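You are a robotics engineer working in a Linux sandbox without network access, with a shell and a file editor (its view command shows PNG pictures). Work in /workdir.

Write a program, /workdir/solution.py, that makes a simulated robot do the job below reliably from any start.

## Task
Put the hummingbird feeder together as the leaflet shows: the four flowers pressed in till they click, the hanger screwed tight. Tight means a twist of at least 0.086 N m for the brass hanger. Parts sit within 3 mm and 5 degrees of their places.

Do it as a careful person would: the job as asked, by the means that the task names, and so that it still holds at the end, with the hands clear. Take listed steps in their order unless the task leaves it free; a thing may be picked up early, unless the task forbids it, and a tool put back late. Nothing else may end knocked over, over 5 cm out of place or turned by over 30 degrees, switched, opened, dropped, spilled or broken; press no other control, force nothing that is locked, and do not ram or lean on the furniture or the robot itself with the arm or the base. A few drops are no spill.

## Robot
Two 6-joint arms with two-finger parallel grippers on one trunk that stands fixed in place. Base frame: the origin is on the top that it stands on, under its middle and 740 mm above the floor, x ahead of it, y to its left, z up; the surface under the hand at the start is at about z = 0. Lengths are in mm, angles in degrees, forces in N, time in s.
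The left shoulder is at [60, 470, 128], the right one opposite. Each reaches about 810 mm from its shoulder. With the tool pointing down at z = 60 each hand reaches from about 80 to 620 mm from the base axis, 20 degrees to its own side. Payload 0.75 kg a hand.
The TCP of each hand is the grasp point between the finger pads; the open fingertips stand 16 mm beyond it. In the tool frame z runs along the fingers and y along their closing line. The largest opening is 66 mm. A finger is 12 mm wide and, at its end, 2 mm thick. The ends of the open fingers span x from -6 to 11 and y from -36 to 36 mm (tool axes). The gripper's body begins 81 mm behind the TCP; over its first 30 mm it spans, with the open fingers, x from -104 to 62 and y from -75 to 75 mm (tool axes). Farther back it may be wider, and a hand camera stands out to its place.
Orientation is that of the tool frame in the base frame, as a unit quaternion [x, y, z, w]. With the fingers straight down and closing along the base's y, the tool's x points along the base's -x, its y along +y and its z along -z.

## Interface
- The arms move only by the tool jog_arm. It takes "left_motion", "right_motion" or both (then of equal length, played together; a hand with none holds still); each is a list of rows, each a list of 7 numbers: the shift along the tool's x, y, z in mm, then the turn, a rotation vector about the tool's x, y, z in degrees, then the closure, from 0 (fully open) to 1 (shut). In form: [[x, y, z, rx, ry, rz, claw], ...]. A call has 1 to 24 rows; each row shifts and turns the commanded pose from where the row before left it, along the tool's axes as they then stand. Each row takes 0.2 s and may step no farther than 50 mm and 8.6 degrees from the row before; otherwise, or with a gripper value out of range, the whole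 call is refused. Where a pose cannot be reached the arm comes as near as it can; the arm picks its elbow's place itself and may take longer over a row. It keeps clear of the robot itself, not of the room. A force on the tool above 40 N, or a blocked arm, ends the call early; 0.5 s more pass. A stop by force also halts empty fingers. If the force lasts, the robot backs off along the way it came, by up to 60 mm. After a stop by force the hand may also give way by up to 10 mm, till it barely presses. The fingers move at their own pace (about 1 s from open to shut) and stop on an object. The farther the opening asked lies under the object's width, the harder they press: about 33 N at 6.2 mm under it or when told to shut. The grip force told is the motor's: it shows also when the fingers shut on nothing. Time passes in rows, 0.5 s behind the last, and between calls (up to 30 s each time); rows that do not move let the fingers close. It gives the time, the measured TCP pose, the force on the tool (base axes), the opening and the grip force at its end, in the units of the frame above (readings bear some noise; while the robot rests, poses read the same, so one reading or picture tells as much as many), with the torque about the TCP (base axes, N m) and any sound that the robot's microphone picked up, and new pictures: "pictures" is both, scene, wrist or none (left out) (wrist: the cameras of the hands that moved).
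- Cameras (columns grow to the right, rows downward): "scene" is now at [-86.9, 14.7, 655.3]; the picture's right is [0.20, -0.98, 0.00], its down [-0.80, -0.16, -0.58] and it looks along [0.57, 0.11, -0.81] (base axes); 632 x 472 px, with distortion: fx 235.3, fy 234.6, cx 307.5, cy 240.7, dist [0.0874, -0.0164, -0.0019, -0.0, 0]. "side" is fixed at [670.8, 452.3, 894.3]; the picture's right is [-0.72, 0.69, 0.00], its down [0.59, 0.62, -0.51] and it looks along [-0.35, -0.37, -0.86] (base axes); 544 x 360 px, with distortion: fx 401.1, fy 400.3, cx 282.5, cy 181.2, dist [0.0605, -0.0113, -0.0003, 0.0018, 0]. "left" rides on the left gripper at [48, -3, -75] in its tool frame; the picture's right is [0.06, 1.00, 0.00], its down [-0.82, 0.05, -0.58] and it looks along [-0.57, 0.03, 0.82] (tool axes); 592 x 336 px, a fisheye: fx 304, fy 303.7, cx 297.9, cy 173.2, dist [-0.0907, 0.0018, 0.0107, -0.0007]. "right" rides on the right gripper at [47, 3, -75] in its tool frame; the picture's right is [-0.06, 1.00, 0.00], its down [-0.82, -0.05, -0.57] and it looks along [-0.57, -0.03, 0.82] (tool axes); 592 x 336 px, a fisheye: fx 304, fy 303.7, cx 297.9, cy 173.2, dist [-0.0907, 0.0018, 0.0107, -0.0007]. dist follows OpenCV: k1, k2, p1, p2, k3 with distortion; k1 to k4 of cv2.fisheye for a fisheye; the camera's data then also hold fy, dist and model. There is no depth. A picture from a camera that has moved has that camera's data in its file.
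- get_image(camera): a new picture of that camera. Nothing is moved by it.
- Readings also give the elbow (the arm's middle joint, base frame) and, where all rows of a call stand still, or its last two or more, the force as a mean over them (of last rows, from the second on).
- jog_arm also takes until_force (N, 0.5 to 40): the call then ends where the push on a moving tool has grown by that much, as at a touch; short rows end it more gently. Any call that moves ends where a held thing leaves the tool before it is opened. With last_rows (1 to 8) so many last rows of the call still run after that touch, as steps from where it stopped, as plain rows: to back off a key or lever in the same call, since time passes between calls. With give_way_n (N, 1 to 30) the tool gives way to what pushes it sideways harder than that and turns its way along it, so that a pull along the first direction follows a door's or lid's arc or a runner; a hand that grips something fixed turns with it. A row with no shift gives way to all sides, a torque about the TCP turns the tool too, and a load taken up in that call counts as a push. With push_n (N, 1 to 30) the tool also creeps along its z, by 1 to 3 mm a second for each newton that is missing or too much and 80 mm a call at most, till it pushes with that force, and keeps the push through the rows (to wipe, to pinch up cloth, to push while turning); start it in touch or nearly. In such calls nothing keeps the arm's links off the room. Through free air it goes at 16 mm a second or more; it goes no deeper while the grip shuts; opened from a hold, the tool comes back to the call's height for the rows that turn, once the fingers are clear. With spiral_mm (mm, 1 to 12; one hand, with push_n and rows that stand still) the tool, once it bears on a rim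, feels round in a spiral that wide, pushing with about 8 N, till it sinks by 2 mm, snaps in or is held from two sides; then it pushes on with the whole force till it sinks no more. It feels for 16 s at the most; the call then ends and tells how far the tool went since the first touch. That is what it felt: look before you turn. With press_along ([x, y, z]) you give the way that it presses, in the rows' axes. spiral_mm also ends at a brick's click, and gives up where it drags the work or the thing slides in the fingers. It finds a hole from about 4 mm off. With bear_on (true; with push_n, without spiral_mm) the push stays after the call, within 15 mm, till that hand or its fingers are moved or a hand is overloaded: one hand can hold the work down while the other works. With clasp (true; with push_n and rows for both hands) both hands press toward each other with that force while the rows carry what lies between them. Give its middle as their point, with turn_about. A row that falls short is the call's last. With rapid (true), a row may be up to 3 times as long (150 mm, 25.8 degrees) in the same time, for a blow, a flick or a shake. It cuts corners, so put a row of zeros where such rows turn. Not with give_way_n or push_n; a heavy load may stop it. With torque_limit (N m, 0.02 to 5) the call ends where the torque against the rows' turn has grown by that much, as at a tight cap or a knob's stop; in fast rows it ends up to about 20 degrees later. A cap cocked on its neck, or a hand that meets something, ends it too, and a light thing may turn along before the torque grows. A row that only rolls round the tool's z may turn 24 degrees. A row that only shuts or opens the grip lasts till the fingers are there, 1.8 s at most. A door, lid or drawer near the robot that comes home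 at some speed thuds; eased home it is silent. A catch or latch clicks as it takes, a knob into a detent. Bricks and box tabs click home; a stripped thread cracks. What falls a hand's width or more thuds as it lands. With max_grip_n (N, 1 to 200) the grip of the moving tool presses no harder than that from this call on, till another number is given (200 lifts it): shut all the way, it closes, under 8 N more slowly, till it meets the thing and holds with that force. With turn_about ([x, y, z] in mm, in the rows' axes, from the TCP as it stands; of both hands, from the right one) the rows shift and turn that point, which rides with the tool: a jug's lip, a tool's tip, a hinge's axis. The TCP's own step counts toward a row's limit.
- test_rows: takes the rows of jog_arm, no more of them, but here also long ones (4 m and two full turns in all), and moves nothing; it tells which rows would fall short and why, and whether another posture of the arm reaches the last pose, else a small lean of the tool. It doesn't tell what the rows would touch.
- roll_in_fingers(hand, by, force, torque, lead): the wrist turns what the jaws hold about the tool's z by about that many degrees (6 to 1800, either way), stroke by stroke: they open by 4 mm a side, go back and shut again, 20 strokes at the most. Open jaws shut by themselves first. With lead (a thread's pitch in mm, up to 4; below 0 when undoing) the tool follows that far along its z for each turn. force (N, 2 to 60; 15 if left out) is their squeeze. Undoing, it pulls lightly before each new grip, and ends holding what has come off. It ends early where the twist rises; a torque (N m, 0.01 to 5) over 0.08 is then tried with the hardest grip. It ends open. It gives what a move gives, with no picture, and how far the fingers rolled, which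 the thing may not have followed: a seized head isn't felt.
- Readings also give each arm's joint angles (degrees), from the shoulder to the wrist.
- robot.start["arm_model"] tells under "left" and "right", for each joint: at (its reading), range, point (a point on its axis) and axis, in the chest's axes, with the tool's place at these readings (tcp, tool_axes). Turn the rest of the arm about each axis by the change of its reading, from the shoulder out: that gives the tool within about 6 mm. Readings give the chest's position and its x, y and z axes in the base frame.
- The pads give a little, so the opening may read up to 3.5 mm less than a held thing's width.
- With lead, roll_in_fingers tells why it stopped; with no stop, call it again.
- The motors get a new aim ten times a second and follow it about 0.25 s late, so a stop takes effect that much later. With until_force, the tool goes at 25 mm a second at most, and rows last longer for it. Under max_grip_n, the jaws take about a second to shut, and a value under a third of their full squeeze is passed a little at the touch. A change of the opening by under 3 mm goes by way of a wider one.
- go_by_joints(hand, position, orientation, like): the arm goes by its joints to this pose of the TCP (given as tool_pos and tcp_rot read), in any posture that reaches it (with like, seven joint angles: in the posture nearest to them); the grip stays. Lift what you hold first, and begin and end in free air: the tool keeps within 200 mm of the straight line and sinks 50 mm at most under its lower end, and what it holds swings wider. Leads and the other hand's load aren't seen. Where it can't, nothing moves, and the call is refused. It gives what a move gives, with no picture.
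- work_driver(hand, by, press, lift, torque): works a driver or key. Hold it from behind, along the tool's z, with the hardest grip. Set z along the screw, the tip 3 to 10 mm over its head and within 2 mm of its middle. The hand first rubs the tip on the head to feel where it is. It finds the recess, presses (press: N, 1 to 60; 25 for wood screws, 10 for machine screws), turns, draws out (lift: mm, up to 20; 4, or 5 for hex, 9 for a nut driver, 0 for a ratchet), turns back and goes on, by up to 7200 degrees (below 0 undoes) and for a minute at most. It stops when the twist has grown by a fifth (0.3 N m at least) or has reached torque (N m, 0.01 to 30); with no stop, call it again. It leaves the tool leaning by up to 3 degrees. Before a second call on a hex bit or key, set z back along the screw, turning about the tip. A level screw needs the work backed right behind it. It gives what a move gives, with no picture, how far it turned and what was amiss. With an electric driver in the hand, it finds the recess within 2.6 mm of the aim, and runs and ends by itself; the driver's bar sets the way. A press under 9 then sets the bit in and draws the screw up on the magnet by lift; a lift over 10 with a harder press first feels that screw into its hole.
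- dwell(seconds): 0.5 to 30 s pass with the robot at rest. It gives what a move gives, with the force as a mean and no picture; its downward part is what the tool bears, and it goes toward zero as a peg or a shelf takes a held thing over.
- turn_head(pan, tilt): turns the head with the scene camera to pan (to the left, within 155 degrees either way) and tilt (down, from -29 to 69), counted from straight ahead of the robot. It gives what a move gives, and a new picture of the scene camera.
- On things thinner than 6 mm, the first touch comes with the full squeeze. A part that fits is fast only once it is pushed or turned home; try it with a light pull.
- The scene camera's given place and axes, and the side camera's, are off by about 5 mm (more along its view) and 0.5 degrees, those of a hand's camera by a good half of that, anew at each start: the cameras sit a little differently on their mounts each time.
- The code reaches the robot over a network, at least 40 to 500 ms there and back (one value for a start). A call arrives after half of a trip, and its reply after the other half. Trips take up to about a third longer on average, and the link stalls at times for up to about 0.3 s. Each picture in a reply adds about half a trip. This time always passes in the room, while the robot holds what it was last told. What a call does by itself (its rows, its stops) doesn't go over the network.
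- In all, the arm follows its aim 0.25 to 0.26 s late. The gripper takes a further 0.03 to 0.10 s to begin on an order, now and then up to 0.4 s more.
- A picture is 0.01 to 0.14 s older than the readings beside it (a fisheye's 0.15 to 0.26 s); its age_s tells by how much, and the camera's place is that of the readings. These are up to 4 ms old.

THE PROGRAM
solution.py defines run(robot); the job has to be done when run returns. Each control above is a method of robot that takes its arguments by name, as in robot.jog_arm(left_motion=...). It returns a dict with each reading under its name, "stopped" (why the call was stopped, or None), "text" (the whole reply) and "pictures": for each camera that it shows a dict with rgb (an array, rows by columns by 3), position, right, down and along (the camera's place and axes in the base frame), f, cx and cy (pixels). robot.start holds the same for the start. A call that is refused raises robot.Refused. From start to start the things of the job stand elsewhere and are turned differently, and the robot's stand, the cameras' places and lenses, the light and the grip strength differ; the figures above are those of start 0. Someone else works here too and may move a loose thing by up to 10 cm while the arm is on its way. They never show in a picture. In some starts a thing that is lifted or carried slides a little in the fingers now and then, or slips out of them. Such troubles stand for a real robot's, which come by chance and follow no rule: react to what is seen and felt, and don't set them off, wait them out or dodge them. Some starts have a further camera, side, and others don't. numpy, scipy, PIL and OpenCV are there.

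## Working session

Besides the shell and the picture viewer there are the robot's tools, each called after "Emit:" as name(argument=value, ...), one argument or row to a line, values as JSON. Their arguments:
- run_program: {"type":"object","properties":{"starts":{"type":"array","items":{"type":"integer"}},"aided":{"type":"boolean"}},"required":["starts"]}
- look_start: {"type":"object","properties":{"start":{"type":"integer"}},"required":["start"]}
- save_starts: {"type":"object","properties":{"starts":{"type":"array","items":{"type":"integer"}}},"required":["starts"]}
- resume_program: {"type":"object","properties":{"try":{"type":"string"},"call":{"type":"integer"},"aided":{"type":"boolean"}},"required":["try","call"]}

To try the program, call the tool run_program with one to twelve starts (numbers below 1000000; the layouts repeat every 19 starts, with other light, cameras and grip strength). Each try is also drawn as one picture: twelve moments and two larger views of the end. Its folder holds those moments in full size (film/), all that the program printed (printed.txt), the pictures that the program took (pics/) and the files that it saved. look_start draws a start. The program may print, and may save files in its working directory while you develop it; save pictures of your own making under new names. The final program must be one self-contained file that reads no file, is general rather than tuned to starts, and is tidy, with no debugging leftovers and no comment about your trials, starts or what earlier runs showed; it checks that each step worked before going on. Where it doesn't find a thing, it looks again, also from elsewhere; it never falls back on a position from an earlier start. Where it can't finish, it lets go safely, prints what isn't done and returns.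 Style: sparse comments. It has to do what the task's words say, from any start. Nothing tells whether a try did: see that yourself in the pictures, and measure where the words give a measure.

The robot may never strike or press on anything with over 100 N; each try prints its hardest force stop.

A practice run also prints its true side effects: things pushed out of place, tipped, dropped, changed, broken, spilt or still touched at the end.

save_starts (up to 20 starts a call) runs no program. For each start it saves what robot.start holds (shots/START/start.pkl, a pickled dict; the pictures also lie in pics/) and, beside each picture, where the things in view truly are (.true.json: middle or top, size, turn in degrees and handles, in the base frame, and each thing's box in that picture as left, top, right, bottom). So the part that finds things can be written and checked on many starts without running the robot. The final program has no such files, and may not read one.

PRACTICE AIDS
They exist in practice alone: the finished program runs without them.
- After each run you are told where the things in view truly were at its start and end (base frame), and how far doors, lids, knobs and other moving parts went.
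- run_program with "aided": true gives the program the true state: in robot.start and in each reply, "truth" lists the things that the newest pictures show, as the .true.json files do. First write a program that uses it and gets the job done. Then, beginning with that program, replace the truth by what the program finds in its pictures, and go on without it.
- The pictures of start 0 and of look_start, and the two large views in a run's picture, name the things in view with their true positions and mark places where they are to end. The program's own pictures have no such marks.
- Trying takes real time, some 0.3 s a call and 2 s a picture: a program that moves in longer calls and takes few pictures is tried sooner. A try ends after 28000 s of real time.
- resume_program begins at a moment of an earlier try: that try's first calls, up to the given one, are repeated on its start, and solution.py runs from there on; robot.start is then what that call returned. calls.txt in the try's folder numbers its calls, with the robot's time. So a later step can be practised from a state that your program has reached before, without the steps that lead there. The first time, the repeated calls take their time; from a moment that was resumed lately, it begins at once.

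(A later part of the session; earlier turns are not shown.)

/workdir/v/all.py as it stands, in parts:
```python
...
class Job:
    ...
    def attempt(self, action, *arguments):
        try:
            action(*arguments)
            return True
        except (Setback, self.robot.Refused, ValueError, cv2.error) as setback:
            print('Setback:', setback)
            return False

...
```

View /workdir/v/s1.png

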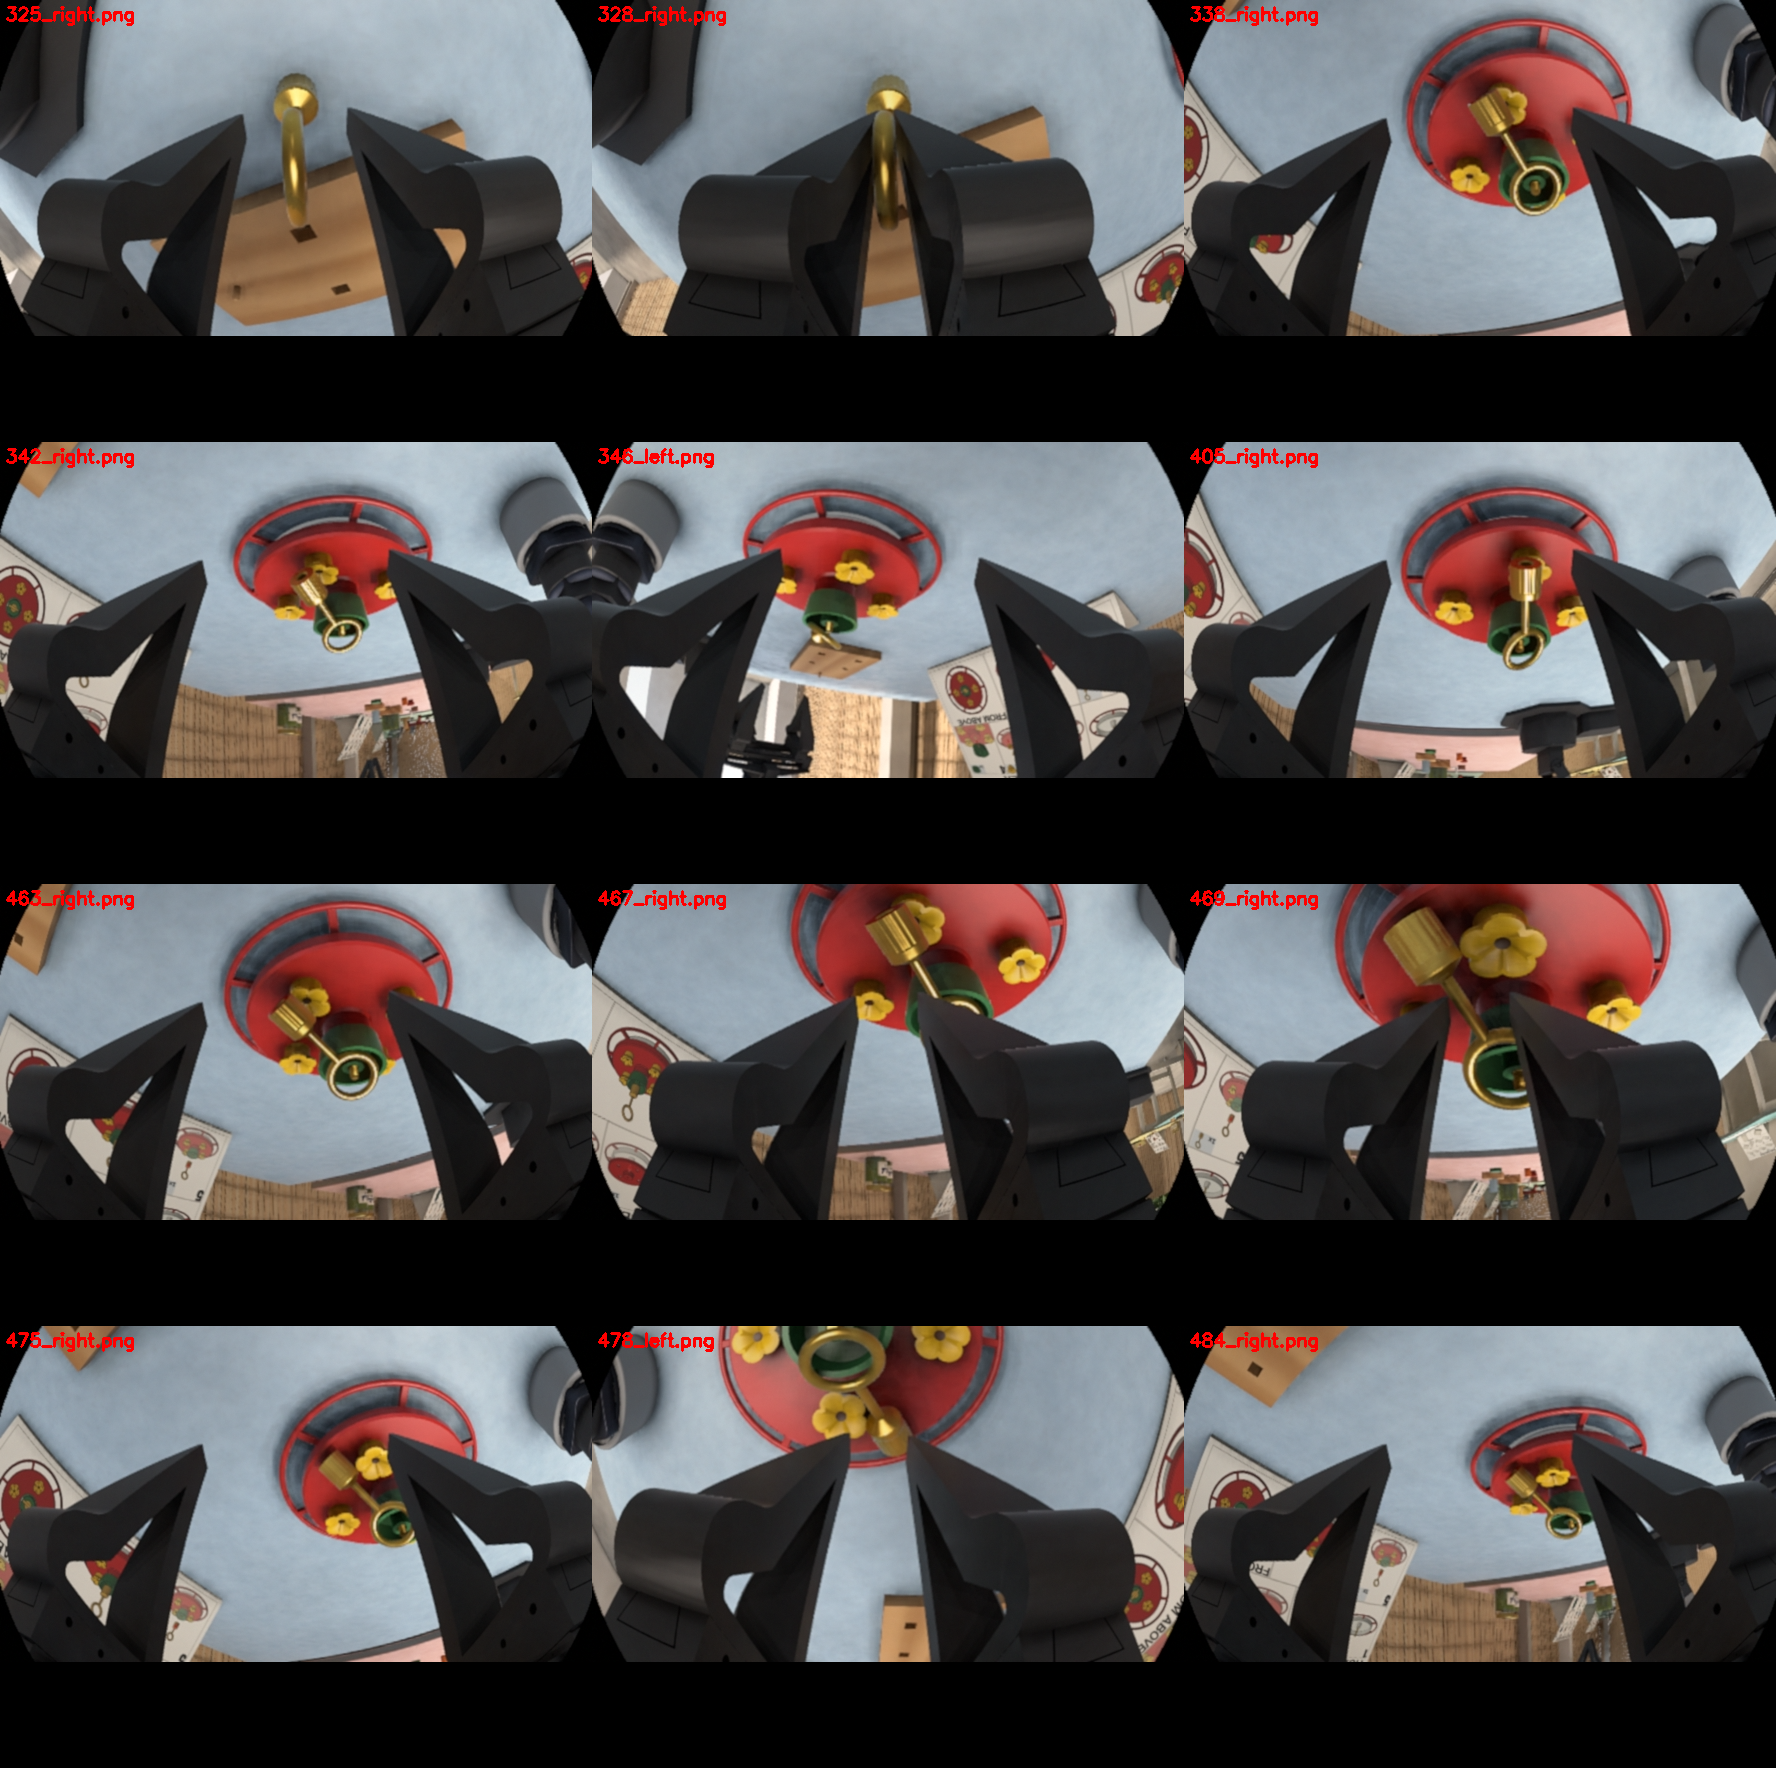

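View /workdir/v/s.png

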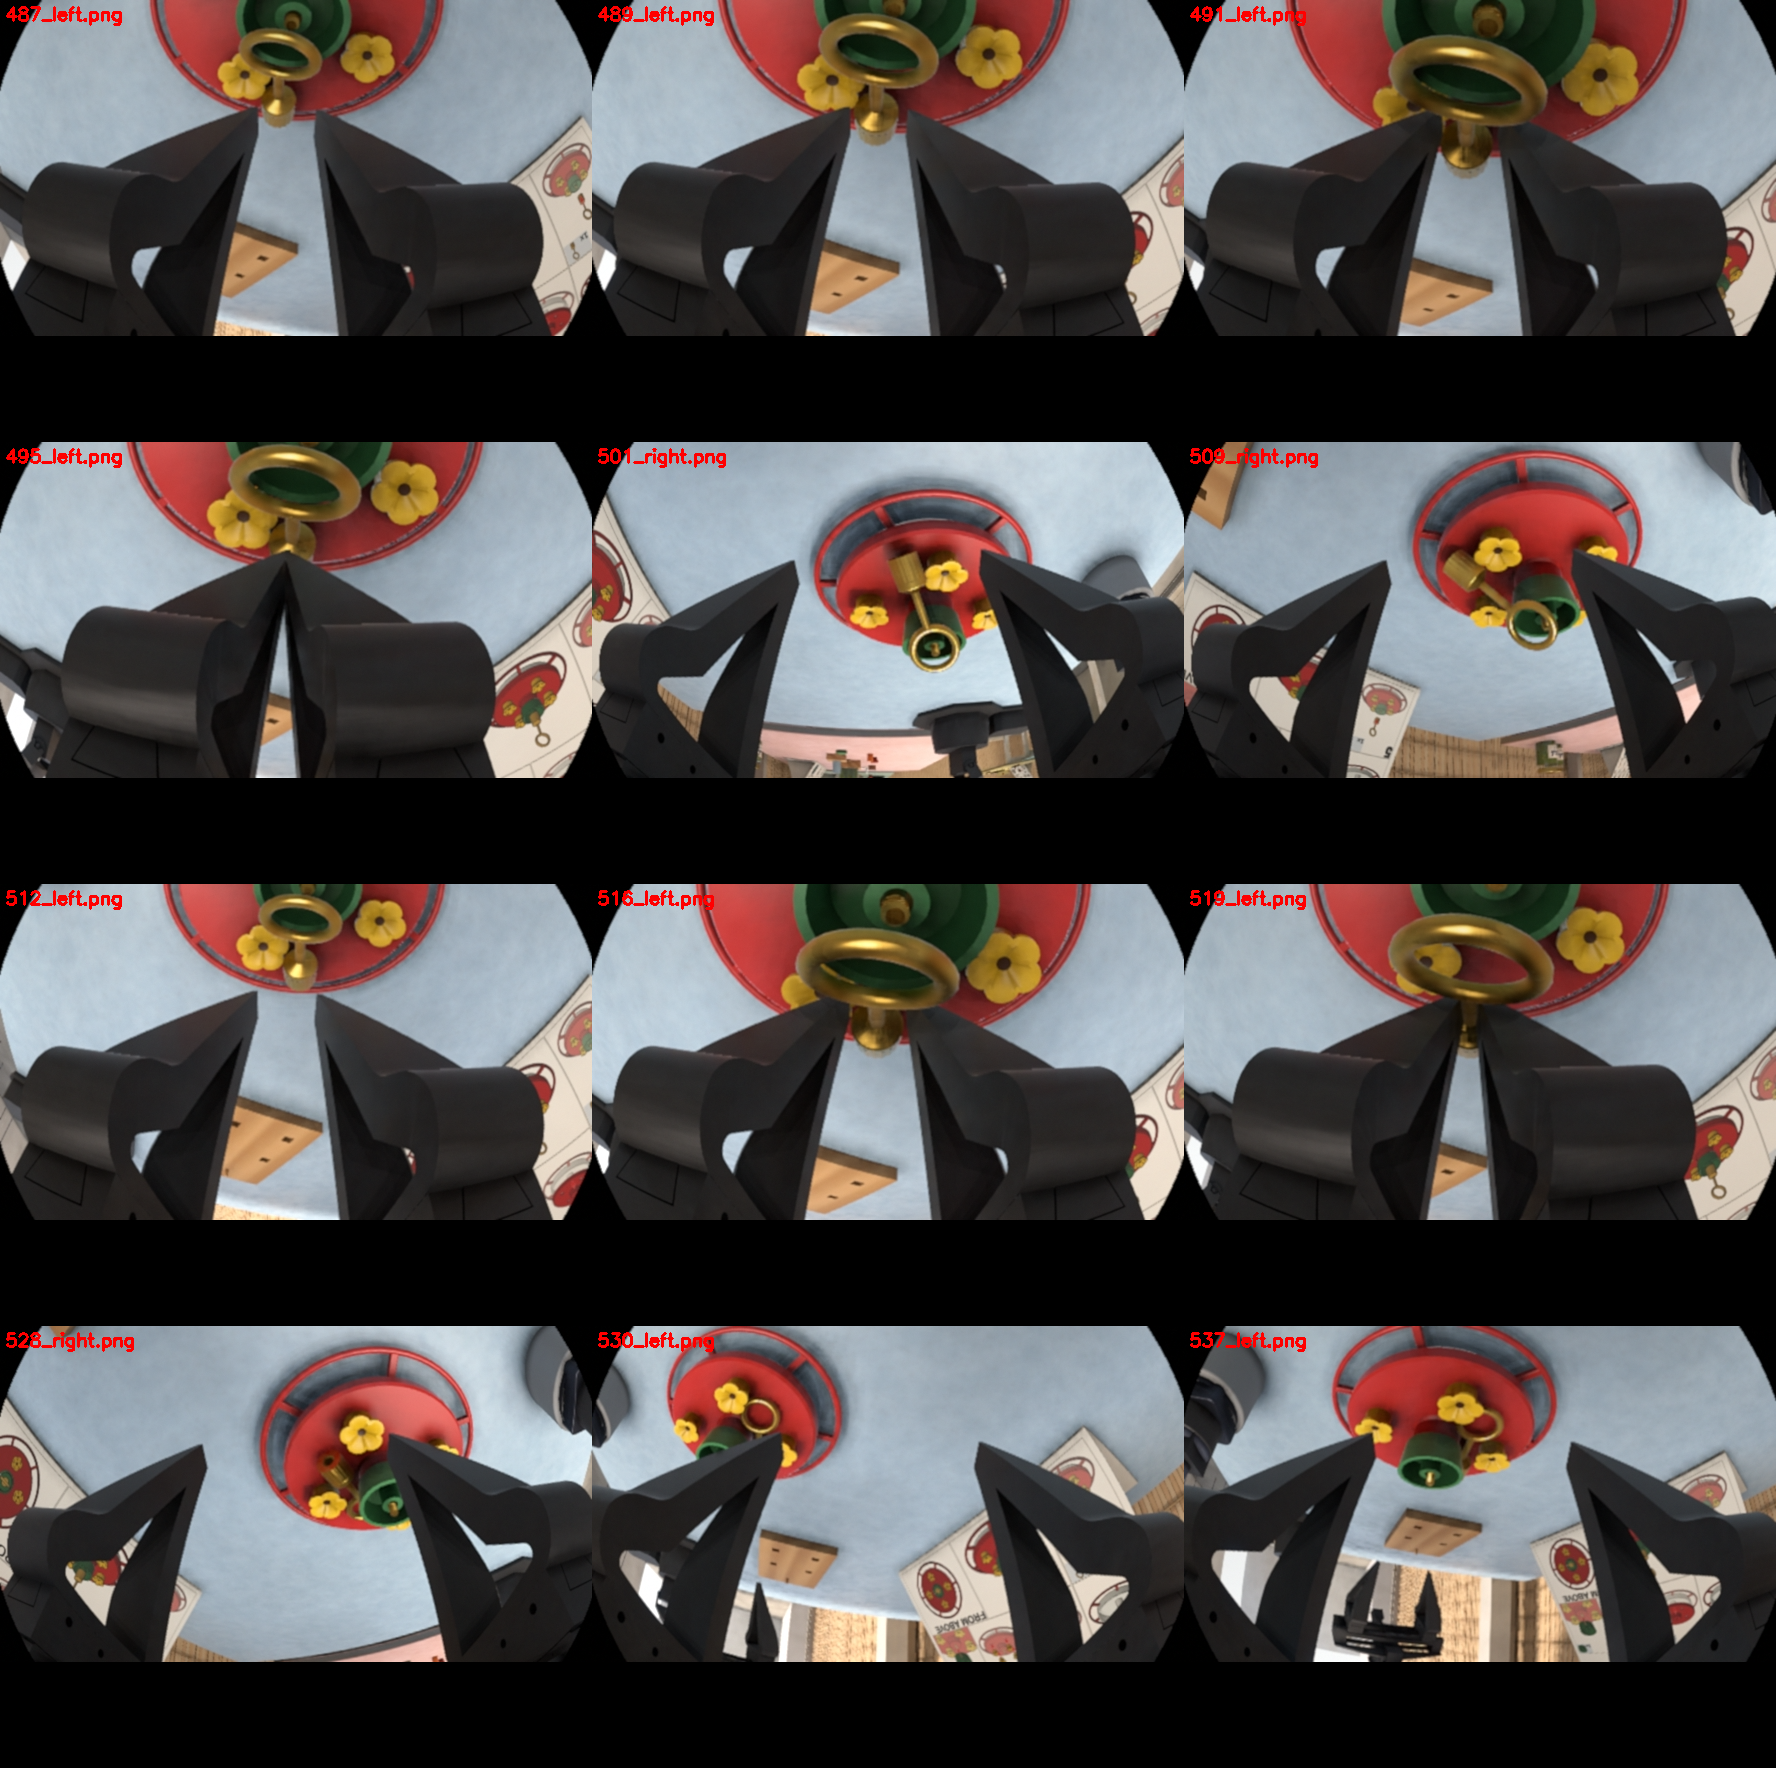

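```bash
cd /workdir && cat src/b_vision.py | sed -n 18,300p; cat exp/logger.py exp/resume.py dev.py; ls exp
```

```text
    large[0] = False
    return np.uint8(large[labels])


class View:
    """A picture with its camera's pose, and a mask of the pixels that tell nothing."""

    def __init__(self, picture):
        self.rgb = picture['rgb'].astype(np.float32)
        self.f = np.array([picture['f'], picture.get('fy', picture['f'])])
        self.centre = np.array([picture['cx'], picture['cy']])
        self.dist = np.r_[picture.get('dist', []), np.zeros(5)][:5]
        self.fisheye = picture.get('model') == 'fisheye'
        axes = np.array([picture['right'], picture['down'], picture['along']]).T
        self.pose = Pose(picture['position'], exp(log(axes)))
        self.light = float(np.percentile(self.rgb.max(axis=2), 80))
        top, low = self.rgb.max(axis=2), self.rgb.min(axis=2)
        dark = np.uint8((top < 0.42 * self.light) & (top - low < 0.06 * self.light + 0.12 * top))
        self.robot = large_patches(cv2.morphologyEx(dark, cv2.MORPH_OPEN, disc(3)), 1500) * np.uint8(255)
        self.hidden = np.zeros_like(self.robot)
        self.cache = {}

    def project(self, points):
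        return self.pixels(self.pose.inv()(points))

    def pixels(self, rays):
        x, y, z = np.moveaxis(rays, -1, 0)
        k = self.dist
        if self.fisheye:
            r = np.hypot(x, y) + 1e-12
            t = np.minimum(np.arctan2(r, z), 1.6)
            s = t * np.polyval([k[3], k[2], k[1], k[0], 1], t * t) / r
            return np.stack([x * s, y * s], -1) * self.f + self.centre
        z = np.maximum(z, 1e-3)
        x, y = x / z, y / z
        r2 = np.minimum(x * x + y * y, 3)
        s = np.polyval([k[4], k[1], k[0], 1], r2)
        return np.stack([x * s + 2 * k[2] * x * y + k[3] * (r2 + 2 * x * x),
                         y * s + 2 * k[3] * x * y + k[2] * (r2 + 2 * y * y)], -1) * self.f + self.centre

    def channel(self, colour):
        if colour not in self.cache:
            self.cache[colour] = np.min([self.rgb @ np.float32(mix) for mix in CHANNELS[colour]], axis=0) / self.light
        return self.cache[colour]

    def mask(self, colour):
        """255 where the picture has that colour; brass counts as yellow."""
        if (colour, 'mask') not in self.cache:
            r, g, b = np.moveaxis(np.log(cv2.GaussianBlur(self.rgb, (0, 0), 0.6) + 0.05 * self.light), -1, 0)
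            if colour == 'red':
                thin = cv2.morphologyEx(r - g, cv2.MORPH_TOPHAT, disc(7))
                found = (r - g > 0.25 + 2 * np.maximum(g - b, (b - g) / 2)) | (thin > 0.13) & (r > g) & (g - b < 0.04)
            elif colour == 'green':
                found = (g - r > 0.15) & (g - b > 0.1)
            elif colour == 'yellow':
                found = (g - b > 0.2) & (g - b > 1.6 * (r - g) + 0.15) & (r - g > -0.12)
            else:
                found = (r - b > 0.2) & (r - g > 0.05) & (g - b > 0.05)
            self.cache[colour, 'mask'] = np.uint8(found) * np.uint8(255)
        return self.cache[colour, 'mask']

    def distances(self, colour):
        """Each pixel's distance from the nearest border of that colour."""
        if (colour, 'distance') not in self.cache:
            border = cv2.morphologyEx(self.mask(colour), cv2.MORPH_GRADIENT, np.ones((2, 2)))
            self.cache[colour, 'distance'] = cv2.distanceTransform(~border, cv2.DIST_L2, 3)
        return self.cache[colour, 'distance']

    @staticmethod
    def sample(image, uv, outside=0):
        uv = np.float32(uv).reshape(len(uv), -1, 2)
        values = cv2.remap(image, uv, None, cv2.INTER_LINEAR, borderMode=cv2.BORDER_CONSTANT, borderValue=outside)
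        return values[:, 0] if uv.shape[1] == 1 else values

    def shows(self, uv):
        return self.sample(self.hidden, uv, outside=255) == 0

    def silhouette(self, shape, pose, margin=0):
        mask = np.zeros_like(self.hidden)
        for hull in shape.solids:
            corners = cv2.convexHull(np.int32(np.clip(self.project(pose(hull)), -3000, 3000) * 8))
            cv2.fillConvexPoly(mask, corners, 255, shift=3)
        for line, radius in shape.tubes:
            line = pose(line)
            width = 2 * radius * self.f[0] / norm(line - self.pose.p).mean()
            corners = np.int32(np.clip(self.project(line), -3000, 3000) * 8)
            cv2.polylines(mask, [corners], False, 255, int(np.clip(width, 1, 99)), shift=3)
        return cv2.dilate(mask, disc(2 * margin + 1))

    def overlap(self, shape, pose):
        """How well the model's silhouette and the patch of its colour cover each other, from 0 to 1."""
        model = self.silhouette(shape, pose) & ~self.hidden & ~self.robot
        patch = self.mask(shape.colour) & self.silhouette(shape, pose, 8) & ~self.hidden
        return np.count_nonzero(model & patch) / (np.count_nonzero(model | patch) + 1)

    def without(self, things, margin=2):
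        """The same view with these (shape, pose) pairs masked out."""
        view = copy.copy(self)
        for shape, pose in things:
            view.hidden = view.hidden | self.silhouette(shape, pose, margin)
        return view

    def without_robot(self):
        view = copy.copy(self)
        view.hidden = self.hidden | cv2.dilate(self.robot, disc(5))
        return view


class Shape:
    """A part's model: convex pieces and tubes give its outline, rims are round edges within it.

    A drum (radius, height) hides the tubes behind it; an inset is a piece of another colour.
    Of a polished part only the top keeps its colour when seen from above."""

    def __init__(self, colour, hulls=(), tubes=(), rims=(), drum=None, inset=None, top=None):
        self.colour, self.hulls, self.tubes, self.rims = colour, list(hulls), list(tubes), list(rims)
        self.drum, self.inset, self.top = drum, inset, top
        self.solids = self.hulls + (inset.hulls if inset else [])
        if drum:
            self.solids.append(lathe((drum[0], 0), drum))
        self.points = np.vstack(self.solids + [line for line, _ in self.tubes])
        self.middle = (self.points.min(axis=0) + self.points.max(axis=0)) / 2
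        self.radius = norm(self.points[:, :2]).max()

    def behind_drum(self, points, eye):
        radius, height = self.drum or (0, 0)
        sight = eye - points
        top = np.clip((height - points[:, 2]) / np.maximum(sight[:, 2], 1e-6), 0, 1)
        nearest = np.clip(-(points * sight)[:, :2].sum(axis=1) / norm(sight[:, :2]) ** 2, 0, top)
        return norm((points + nearest[:, None] * sight)[:, :2]) < radius

    def shows_top_only(self, eye):
        return self.top and angle(eye - self.top[0][0] * UP, UP) < 28

    def edges(self, eye, step):
        """Edge points seen from the eye, about step radians apart, and their outward normals."""
        look = swing(UP, self.middle - eye)
        found, fences = [], []
        for hull in self.top if self.shows_top_only(eye) else self.hulls:
            local = (hull - eye) @ look
            corners = hull[cv2.convexHull(np.float32(1e3 * local[:, :2] / local[:, 2:]), returnPoints=False)[:, 0]]
            after = np.roll(corners, -1, axis=0)
            normals = np.cross(unit(after - eye), unit(corners - eye))
            ends = np.cumsum(norm(normals))
            at = np.arange(step / 2, ends[-1], step)
            k = np.searchsorted(ends, at)
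            back = ((ends[k] - at) / norm(normals)[k])[:, None]
            fences.append(unit(normals))
            found.append((after[k] + back * (corners[k] - after[k]), fences[-1][k]))
        for line, radius in self.tubes:
            sights = unit(line - eye)
            side = unit(np.cross(np.gradient(line, axis=0), sights))
            walked = np.cumsum(norm(np.gradient(sights, axis=0))) // step
            spaced = (np.diff(walked, prepend=-1) > 0) & ~self.behind_drum(line, eye)
            found += [((line + radius * s)[spaced], s[spaced]) for s in (side, -side)]
        points, normals = (np.vstack(x) for x in zip(*found))
        beside = unit(unit(points - eye) + np.reshape([0.15, 1], (2, 1, 1)) * step * normals)
        free = np.ones(len(points), bool)
        for fence in fences:
            free &= (beside @ fence.T).max(axis=2).min(axis=0) > 0
        for line, radius in self.tubes:
            free &= (beside @ unit(line - eye).T < np.cos(radius / norm(line - eye))).all(axis=(0, 2))
        found = [(points[free], normals[free])]
        for x, y, z, radius, outward in self.rims:
            if eye[2] - z > 0.3 * norm(eye - [x, y, z]):
                radial = circle(1, n=max(10, int(2 * np.pi * radius / norm(eye - [x, y, z]) / step)))
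                ring = [x, y, z] + radius * radial
                found.append((ring, outward * unit(np.cross(np.cross(UP, radial), eye - ring))))
        return tuple(np.vstack(x) for x in zip(*found))


def match_edges(view, shape, pose, reach):
    """Visible model edge points, their normals, and how many pixels off the picture has them (nan if nowhere)."""
    camera = pose.inv() * view.pose
    f = view.f[0]
    points, normals = shape.edges(camera.p, 3 / f)
    offsets = np.arange(-reach - 2.5, reach + 2.6, 0.5)
    if not len(points):
        return points, normals, np.zeros(0)
    uv = view.pixels((unit(points - camera.p)[:, None] + normals[:, None] * offsets[:, None] / f) @ camera.R)
    blind = ~view.shows(uv)
    seen = ~blind[:, len(offsets) // 2 - 3:len(offsets) // 2 + 4].any(axis=1)
    profile = view.sample(view.channel(shape.colour), uv)
    drop = np.zeros_like(profile)
    drop[:, 2:-2] = profile[:, :-4] - profile[:, 4:]
    usable = ~ndimage.maximum_filter1d(blind, 7, axis=1) & (abs(offsets) <= reach)
    if shape.colour != 'dark':
        seen &= view.sample(view.robot, uv[:, len(offsets) // 2 - 3]) < 128
        coloured = view.sample(view.mask(shape.colour), uv) > 60
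        usable &= np.roll(ndimage.maximum_filter1d(coloured, 7, axis=1), 2, axis=1)
    usable &= drop >= ndimage.maximum_filter1d(drop, 3, axis=1)
    best = np.argmax(drop * usable / (1 + (offsets / reach) ** 2), axis=1)
    rows = np.arange(len(best))
    near = np.clip(best[:, None] + np.arange(-3, 4), 0, len(offsets) - 1)
    weight = np.maximum(drop[rows[:, None], near] - 0.5 * drop[rows, best][:, None], 0) + 1e-9
    off = (weight * offsets[near]).sum(axis=1) / weight.sum(axis=1)
    off[~usable[rows, best] | (drop[rows, best] < 0.03)] = np.nan
    return points[seen], normals[seen], off[seen]


class Fit:
    """A fitted pose, with the number and the share of the model's edge points that the pictures bear out."""

    def __init__(self, shape, pose, share=0.0, count=0, info=None):
        self.shape, self.pose, self.share, self.count, self.info = shape, pose, share, count, info

    def good(self, share=0.55, count=20):
        return self.share >= share and self.count >= count

    def merit(self):
        return self.share * self.count

    def spread(self, view):
        """Its covariance about the part's middle; edges seen a little off tell most on distance and tilt."""
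        sight = self.pose(self.shape.middle) - view.pose.p
        pixel = norm(sight) / view.f[0]
        doubt = (0.2 + 8 * (1 - self.share) ** 2 + bool(self.shape.top)) * pixel / self.shape.radius
        floor = np.diag(np.square([0.2 * pixel] * 3 + [2 * doubt] * 3))
        floor[:3, :3] += np.outer(sight, sight) * doubt ** 2
        return np.linalg.inv(self.info + np.diag([1e-4] * 3 + [1] * 3)) + floor


def fit(view, shape, guess, reach=10, slack=15, tilt=6, spin=30, yaw=0):
    """Moves the model from the guess onto the view's edges.

    Reach is in pixels and slack in mm; tilt, spin (about its axis) and yaw (about the vertical) are in degrees."""
    slack = np.ones(3) * slack
    top_only = bool(guess.tilt < 45 and shape.shows_top_only(guess.inv()(view.pose.p)))
    if top_only:
        slack[2] = tilt = FIXED
    freedoms = np.radians(np.vstack([tilt * np.eye(3), spin * guess.axis, yaw * UP]))
    prior = np.zeros((6, 6))
    prior[:3, :3] = np.diag(1 / np.square(slack))
    prior[3:, 3:] = np.linalg.inv(freedoms.T @ freedoms)
    centre, back = Pose(shape.middle), Pose(-shape.middle)
    pose = start = guess * centre
    for span in [r for r in (24, 24, 16, 10, 10, 6, 4) if r <= reach] + [3, 2, 2]:
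        rows = []
        for piece in filter(None, (shape, shape.inset)):
            points, normals, off = match_edges(view, piece, pose * back, span)
            arms, normals = (points - shape.middle) @ pose.R.T, normals @ pose.R.T
            scale = view.f[0] / norm(arms + pose.p - view.pose.p)
            rows.append(np.c_[np.c_[normals, np.cross(arms, normals)] * scale[:, None], off])
        rows = np.vstack(rows)
        matched = rows[np.isfinite(rows[:, 6])]
        if len(matched) < 8:
            return Fit(shape, guess)
        J, off = matched[:, :6], matched[:, 6]
        move, noise = np.zeros(6), max(0.5, span / 4)
        for scale in (2, 1, 0.7, 0.5):
            weight = 1 / (1 + ((off - J @ move) / (scale * span / 2.5)) ** 2) ** 2 / noise ** 2
            info = J.T @ (J * weight[:, None])
            move = np.linalg.solve(info + prior, J.T @ (weight * off) + prior @ pose.error_to(start))
        pose = pose.moved(move)
    count = int((abs(off - J @ move) < 1).sum())
    return Fit(shape, pose * back, count / len(rows), count, info + top_only * prior)


def search(view, shape, guesses, radius, keep=3, **options):
    """The best fit from the likeliest of these guesses, each tried at level shifts up to that radius."""
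    ranked = []
    for guess in guesses:
        eye = guess.inv()(view.pose.p)
        scale = norm(eye - shape.middle) / view.f[0]
        points = guess(shape.edges(eye, 3 / view.f[0])[0])
        points = points[::len(points) // 70 + 1]
        pitch = max(2.5 * scale, radius / 14)
        ticks = np.arange(-int(radius / pitch), int(radius / pitch) + 1) * pitch
        shifts = lattice(ticks, ticks, 0)
        shifts = shifts[norm(shifts) <= radius]
        uv = view.project(points + shifts[:, None])
        cost = np.minimum(view.sample(view.distances(shape.colour), uv) / (2 * pitch / scale), 1)
        cost = np.where(view.shows(uv), cost, 0.6).mean(axis=1) + 0.05 * norm(shifts) / (radius + 1)
        ranked.append((cost.min(), guess.shifted(shifts[np.argmin(cost)]), pitch / scale))
    ranked.sort(key=lambda entry: entry[0])
    fits = [fit(view, shape, guess, reach=max(6, 2.5 * pitch), **options) for _, guess, pitch in ranked[:keep]]
    return max(fits, key=Fit.merit)


import pickle, time, traceback
CLOCK_LIMIT = 1100


class Logged:
    def __init__(s, robot, out=None):
        s.robot, s.start, s.Refused, s.log, s.pics, s.arms, s.last = robot, robot.start, robot.Refused, [], [], [], robot.start
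        s.out, s.depth, s.seen, s.keep = out or open('notes.txt', 'w'), 0, [], out is None

    def __getattr__(s, name):
        def call(**k):
            if s.last.get('clock', 0) > CLOCK_LIMIT: raise TimeoutError('clock')
            r = getattr(s.robot, name)(**k)
            if 'left_tool_pos' in r:
                s.last = {a: b for a, b in r.items() if a not in ('pictures', 'text')}
                s.log.append(dict(call=name, args=k, r=s.last, aim={a.side: a.aim.copy() for a in s.arms}, play={a.side: a.play.copy() for a in s.arms}, trim={a.side: a.trim.copy() for a in s.arms}))
                extra = [l for l in r['text'].split('\n') if l and not l.startswith(('left_', 'right_', 'clock', 'chest', 'head pan', 'left joints allow', 'right joints allow', 'truth'))]
                if extra and name != 'turn_head': s.say('>>', ' | '.join(extra)[:400])
            else:
                s.log.append(dict(call=name, args=k))
            for h, p in (r.get('pictures') or {}).items():
                pic = {a: b for a, b in p.items() if a != 'rgb'}
                pic['jpg'] = cv2.imencode('.jpg', p['rgb'][..., ::-1], [cv2.IMWRITE_JPEG_QUALITY, 96, cv2.IMWRITE_JPEG_SAMPLING_FACTOR, 0x111111])[1]
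                p['n'] = len(s.pics)
                s.pics.append(dict(h=h, pic=pic, truth=r.get('truth'), r=s.last, n=len(s.log), bias={a.side: a.bias.copy() for a in s.arms}, mount={a.side: a.mount.__dict__ for a in s.arms}, fits=[]))
            if r.get('truth'): s.seen = r['truth']
            return r
        return call

    def say(s, *a):
        with np.printoptions(precision=1, suppress=True, linewidth=200):
            print('[%d %.0fs p%d]' % (len(s.log), s.last.get('clock', 0), len(s.pics) - 1) + ' ' * s.depth, *[text(x) for x in a], file=s.out, flush=True)

    def save(s, name='log.pkl'):
        pickle.dump(dict(log=s.log, pics=s.pics, start={a: b for a, b in s.start.items() if a != 'pictures'}), open(name, 'wb'))


def text(x):
    if isinstance(x, (float, np.floating)): return '%.2f' % x
    if isinstance(x, Arm): return x.side
    if isinstance(x, Kind): return x.name
    if isinstance(x, Thing): return x.kind.name.split()[-1] + text(x.pose)
    if isinstance(x, Pose): return '<%d poses>' % len(x) if x.p.ndim > 1 else '<%.1f %.1f %.1f y%.0f t%.1f>' % (*x.p, x.yaw, x.tilt)
    if isinstance(x, Fit): return 'fit%s %.2f/%d' % (text(x.pose), x.share, x.count)
    if isinstance(x, Grip): return 'grip%.0f' % x.height
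    if isinstance(x, View): return 'p%s' % x.n
    if isinstance(x, (list, tuple)): return '(' + ' '.join(text(y) for y in x) + ')'
    if isinstance(x, np.ndarray) and x.size > 8: return '..'
    return str(x)


LOG = [None]


def trace(owner, name, before=True, after=None):
    orig = owner[name] if isinstance(owner, dict) else getattr(owner, name)
    skip = 0 if isinstance(owner, dict) else 1 - (owner is Arm)
    def wrapper(*a, **k):
        L = LOG[0]
        if before: L.say(name, *a[skip:])
        L.depth += 1
        try:
            r = orig(*a, **k)
        except Setback as e:
            if not hasattr(e, 'told'): e.told = L.say('SETBACK', str(e))
            raise
        finally:
            L.depth -= 1
        if after: L.say(name, '->', *after(r, *a))
        return r
    if isinstance(owner, dict): owner[name] = wrapper
    else: setattr(owner, name, wrapper)


def note_fit(view, kind, found):
    if view.n is not None: LOG[0].pics[view.n]['fits'].append((kind.name.split()[-1] if found.shape is not COVER_ON_BASIN else 'feeder', found.pose.__dict__, view.pose.__dict__, found.share, found.count))
    return view, kind, found


def true(thing):
    near = [t for t in LOG[0].seen if thing.kind.name.split()[-1] == t['name'].split()[-1]]
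    if not near: return ''
    t = min(near, key=lambda t: norm(np.array(t['centre']) - thing.pose(thing.kind.shape.middle)))
    return 'true', np.array(t['centre']), t['yaw'], t['tilt'], t['foot_top_z'], 'err', thing.pose(thing.kind.shape.middle) - t['centre']


_view_init = View.__init__
def view_init(s, picture):
    _view_init(s, picture); s.n = picture.get('n')
View.__init__ = view_init
for _n in 'advance reach_for close_on lift set_down let_go recover put_aside lower_and_let_go mount enter line_up accept make_fast screw stroke'.split():
    if hasattr(Job, _n): trace(Job, _n)
_attempt = Job.attempt
def attempt(s, action, *a):
    def wrapped(*a):
        try: action(*a)
        except (ValueError, cv2.error):
            LOG[0].say('SETBACK BUG', traceback.format_exc()); raise
    return _attempt(s, wrapped, *a)
Job.attempt = attempt
trace(Job, 'follow_feeder', False, lambda r, s, arm, hanger: (hanger, true(hanger)))
trace(Job, 'check_hold', False, lambda r, s, arm, view: (*note_fit(view, arm.held.kind, r), 'in hand', arm.in_hand, 'w', arm.width))
trace(Job, 'measure', False, lambda r, s, arm, thing: (thing, s.room.base, 'rel', s.room.base.pose.inv() * thing.pose, true(thing), true(s.room.base)))
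trace(Planner, 'plan', False, lambda r, s, thing, *a: (r[0], thing.kind.holds[r[1]], *r[2:]))
trace(Planner, 'basin_spot', False, lambda r, *a: r)
for _n in 'survey inspect forget calibrate'.split(): trace(Finder, _n)
trace(Finder, 'register', False, lambda r, s, thing, sights: (thing, true(thing), *([a.bias for a in s.room.arms] if thing.kind in (BASIN, COVER) else [])))
trace(Calibration, 'solve', False, lambda r, s: (r,))
trace(Room, 'find_board', False, lambda r, s, view: ('board', s.board))
trace(Room, 'travel', False, lambda r, s, arm, goal: (arm, goal, 'err', goal.error_to(arm.pose) * [1, 1, 1, 57.3, 57.3, 57.3], arm.q))
trace(Arm, 'line', False, lambda r, s, goal, *a: (s, goal, 'err', goal.error_to(s.pose) * [1, 1, 1, 57.3, 57.3, 57.3], 'F', np.array(LOG[0].last[s.side + '_wrist_force'])))
trace(Arm, 'nudge', False, lambda r, s, point, shift: (s, shift, s.pose(s.in_hand.p) - point - shift))
trace(Arm, 'dip', False, lambda r, s, point, depth: (s, depth, s.pose(s.in_hand.p) - point, 'F', np.array(LOG[0].last[s.side + '_wrist_force'])))
trace(Arm, 'press', False, lambda r, s, force: (s, force, s.pose, 'F', np.array(LOG[0].last[s.side + '_wrist_force']), s.clicks))
trace(Arm, 'open', False, lambda r, s, width: (s, width, s.width))
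trace(Arm, 'find_fingers', False, lambda r, s: (s, s.mount.p - s.told_mount.p))
trace(globals(), 'locate', False, lambda r, view, thing, *a: note_fit(view, thing.kind, r))
trace(globals(), 'recognise', False, lambda r, view, kinds, point, *a: (point, note_fit(view, *r) if r else None))
_send = Arm.send
def send(s, aims, wait=2):
    _send(s, aims, wait)
    if s.grip is HANGER.grips[0] and not s.held and s.opening == 0 and len(aims): LOG[0].say('tw', s.q[5], s.twist, s.pose.p, 'F', np.array(LOG[0].last[s.side + '_wrist_force']), s.width)
Arm.send = send


def run(robot, out=None):
    robot = LOG[0] = Logged(robot, out)
    job = Job(robot)
    robot.arms = job.arms
    try:
        job.run()
    except Exception:
        robot.say(traceback.format_exc())
        print(traceback.format_exc()[-200:])
    if out is None: robot.save()
    return job


class Resumed:
    def __init__(s, robot, model, chest):
        s.robot, s.Refused = robot, robot.Refused
        s.start = dict(robot.start, arm_model=model)
        s.start.setdefault('chest position', chest)
        s.start['pictures'] = {h: robot.get_image(camera=h)['pictures'][h] for h in ('left', 'right')}
    def __getattr__(s, n): return getattr(s.robot, n)
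import glob,pickle,json,sys,time
exec(compile(''.join(open(f).read() for f in sorted(glob.glob('/workdir/src/[a-z]_*.py'))),'/workdir/v/all.py','exec'))
open('/workdir/v/all.py','w').write(''.join(open(f).read() for f in sorted(glob.glob('/workdir/src/[a-z]_*.py'))))
np.set_printoptions(precision=2,suppress=True,linewidth=200)
from lg import load,img,pic
from mont import mont
KINDS={k.name.split()[-1]:k for k in (BASIN,)+STEPS}
KINDS['feeder']=copy.copy(COVER); KINDS['feeder'].shape=COVER_ON_BASIN
def ev(a,b): return a.error_to(b)*[1,1,1,57.3,57.3,57.3]
def draw(v,shape,pose,size=300,box=None):
    X,D,off=(np.concatenate(x) for x in zip(*[match_edges(v,q,pose,2) for q in (shape,shape.inset) if q]))
    uv=v.project(pose(shape.points)); lo=np.maximum(uv.min(0)-8,0); hi=np.minimum(uv.max(0)+8,v.rgb.shape[1::-1]); c=(lo+hi)/2; w=max(20,(hi-lo).max())
    if box: c,w=np.array(box[:2]),box[2]
    s=size/w; M=np.array([[s,0,size/2-s*c[0]],[0,s,size/2-s*c[1]]])
    im=cv2.warpAffine(np.uint8(255*(np.clip(v.rgb[...,::-1],0,255)/255)**.8),M,(size,size),flags=cv2.INTER_CUBIC)
    for p,o in zip(v.project(pose(X)),off):
        cv2.circle(im,tuple(np.int32((M@np.r_[p,1])*16)),14,(0,255,0) if abs(o)<1 else (255,0,255),-1,cv2.LINE_AA,4)
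    return im
def read_pose(r,h): return Pose(r[h+'_tool_pos'],Rotation.from_quat(r[h+'_tcp_rot']).as_matrix())
def logged_view(L,n):
    """view with the pose from the readings, the hand's pose, fingers masked"""
    e=L['pics'][n]; h=e['h']; ch=L.setdefault('ch'+h,None) or Chain(L['start']['arm_model'][h],np.array(L['start']['chest position'])); L['ch'+h]=ch
    v=View(pic(e)); hand=ch.pose(ch.joints(read_pose(e['r'],h))+e['bias'][h]); v.pose=hand*Pose(**e['mount'][h])
    return v.without([(fingers(e['r'][h+'_grip_width']),hand)]),hand
def truth_of(e,name,near=None):
    t=[t for t in e['truth'] or [] if t['name'].endswith(name)]
    return min(t,key=lambda t:0 if near is None else norm(np.array(t['centre'])-near)) if t else None
base0.py
drops.py
e4.py
e5.py
e6.py
e7.py
e8.py
e9.py
logger.py
resume.py
```

```bash
cd /workdir && cat exp/drops.py; cat show.py lg.py; ls runs | cut -d_ -f1 | sort | uniq -c | tail -n 9; df -h . | tail -n 1; ls runs/02[01]*/log.pkl 2>/dev/null | head -30; wc -l mock.py
```

```text
# dev: let parts fall near the feeder on purpose, to practise the recovery
CLOCK_LIMIT = 1350
_mount = Job.mount
def mount(s, arm, seat, hand):
    if not hasattr(s, 'rng'):
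        s.rng = np.random.default_rng(int(np.sum(s.robot.start['pictures']['left']['rgb'], dtype=np.int64)))
        s.todo = {COVER: int(s.rng.random() < 0.55), FLOWER: 2, CUP: 1, HANGER: 1}
    kind = arm.held.kind
    if s.todo[kind] and (kind is not FLOWER or s.rng.random() < 0.6):
        s.todo[kind] -= 1
        d = s.rng.uniform(0, 150 if kind is COVER else 60 if kind is FLOWER else 100)
        away = unit((arm.pose.p - seat.p) * LEVEL)
        s.room.travel(arm, s.carrying_to(arm, seat.shifted((kind.mouth - kind.seat + 18 + 10 * (d > 20)) * UP + d * away), hand))
        LOG[0].say('DROP', kind, d)
        print('DROP', kind.name, round(d))
        arm.open(min(66, arm.width + 14))
        arm.open(0)
        raise Setback('dropped')
    _mount(s, arm, seat, hand)
Job.mount = mount
# dev: show.py <dir> <pic numbers or a-b> : logged pictures with their fits
from dev import *
d=sys.argv[1]; L=pickle.load(open(d+'/log.pkl','rb')); ims=[]; zoom='z' in sys.argv
for a in sys.argv[2:]:
    if a=='z': continue
    for n in (range(int(a.split('-')[0]),int(a.split('-')[1])+1) if '-' in a else [int(a)]):
        e=L['pics'][n]; v=View(pic(e)); im=np.uint8(255*(v.rgb[...,::-1]/255)**.8); im=cv2.resize(im,None,fx=2,fy=2,interpolation=cv2.INTER_CUBIC)
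        for name,P,V,share,count in e['fits']:
            v.pose=Pose(**V); P=Pose(**P); S=KINDS[name].shape
            if zoom: z=draw(v,S,P,330); cv2.putText(z,'%d %s %.2f/%d'%(n,name,share,count),(3,14),0,.5,(255,255,255),1); ims.append(z); continue
            X,D,off=match_edges(v,S,P,2)
            for p,o in zip(v.project(P(X)),off): cv2.circle(im,tuple(np.int32((p*2+.5)*16)),18,(0,255,0) if abs(o)<1 else (255,0,255),-1,cv2.LINE_AA,4)
        if not zoom:
            im=cv2.resize(im,(660,int(660*im.shape[0]/im.shape[1])),interpolation=cv2.INTER_AREA); cv2.putText(im,'%d %s'%(n,e['h']),(3,16),0,.6,(255,255,255),2); ims.append(im)
H=max(i.shape[0] for i in ims); ims=[np.pad(i,((0,H-i.shape[0]),(0,0),(0,0))) for i in ims]; c=min(len(ims),6 if zoom else 3 if len(ims)>4 else 2); ims+=[ims[0]*0]*(-len(ims)%c)
cv2.imwrite('v/s.png',np.vstack([np.hstack(ims[i:i+c]) for i in range(0,len(ims),c)]))
import pickle, cv2, numpy as np, sys
from mont import mont
def load(run):
    D=pickle.load(open('runs/%s/log.pkl'%run,'rb'))
    return D
def img(p): return cv2.imdecode(p['pic']['jpg'],1)
def pic(p): return dict(p['pic'],rgb=img(p)[...,::-1])
if __name__=='__main__':
    # lg.py cols scale run:i,j run:k ...   (suffix r = rotate 180)
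    ims=[]
    for a in sys.argv[3:]:
        run,ids=a.split(':'); D=load(run)
        for i in ids.split(','):
            im=img(D['pics'][int(i.rstrip('r'))])
            if im.shape[0]==336: im=im[:,46:-46]
            im=np.uint8(255*(im/255.)**.8)
            if i.endswith('r'): im=im[::-1,::-1]
            im=np.ascontiguousarray(im); cv2.putText(im,run+':'+i,(3,12),0,.4,(0,255,255),1); ims.append(im)
    mont(ims,int(sys.argv[1]),'v/a.png',float(sys.argv[2]))
     12 016
     12 017
     12 018
     12 019
     12 020
      3 021
     12 022
     12 023
     12 024
/dev/vda        252G  8.7G   73G  11% /
runs/020_start3026/log.pkl
runs/020_start3027/log.pkl
runs/020_start3028/log.pkl
runs/020_start3029/log.pkl
runs/020_start3030/log.pkl
runs/020_start3031/log.pkl
runs/020_start3032/log.pkl
runs/020_start3033/log.pkl
runs/020_start3034/log.pkl
runs/020_start3035/log.pkl
runs/020_start3036/log.pkl
runs/020_start3037/log.pkl
runs/021_start3050/log.pkl
runs/021_start3053/log.pkl
runs/021_start3055/log.pkl
159 mock.py
```

```bash
cd /workdir && for d in runs/020_* runs/021_*; do echo "$d: $(grep -v 'is in, seen' $d/printed.txt | sed 's/Setback: //; s/stopped in row.*//' | grep -v '^dropped' | tr '\n' ';' | cut -c1-330)"; done; grep -h -A9 "DROP hanger" runs/020_*/notes.txt | grep -c . ; grep -h "register -> hanger" runs/020_*/notes.txt | grep -v " t0\.\| t1\.\| t2\." | cut -c1-170
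```

```text
runs/020_start3026: The feeder is put together.;
runs/020_start3027: The feeder is put together.;
runs/020_start3028: the flower is not where it was;The feeder is put together.;
runs/020_start3029: The feeder is put together.;
runs/020_start3030: The feeder is put together.;
runs/020_start3031: no flower is within reach;The feeder is put together.;
runs/020_start3032: The feeder is put together.;
runs/020_start3033: the flower is not where it was;The feeder is put together.;
runs/020_start3034: the flower is not where it was;The feeder is put together.;
runs/020_start3035: The feeder is put together.;
runs/020_start3036: no flower is within reach;no flower is within reach;no flower is within reach;no flower is within reach;no flower is within reach;no flower is within reach;no flower is within reach;no flower is within reach;no flower is within reach;no flower is within reach;no flower is within reach;no flower is within reach;Not done: flower, 
runs/020_start3037: the cover has left the fingers;the left arm stopped: ;The feeder is put together.;
runs/021_start3050: the flower is not where it was;The feeder is put together.;
runs/021_start3053: The feeder is put together.;
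runs/021_start3055: the left arm stopped: ;The feeder is put together.;
0
[32 46s p14]    register -> hanger<239.5 -238.1 14.8 y-57 t96.5> (true [ 204. -259.    7.] 124.00 96 (-7.00 21.00) err [ 1.9 -1.2  3.2])
[308 407s p128]    register -> hanger<231.9 -241.9 15.2 y-91 t96.6> (true [ 189. -239.    7.] 90.00 96 (-7.00 21.00) err [ 2.7 -2.1  3.5])
```

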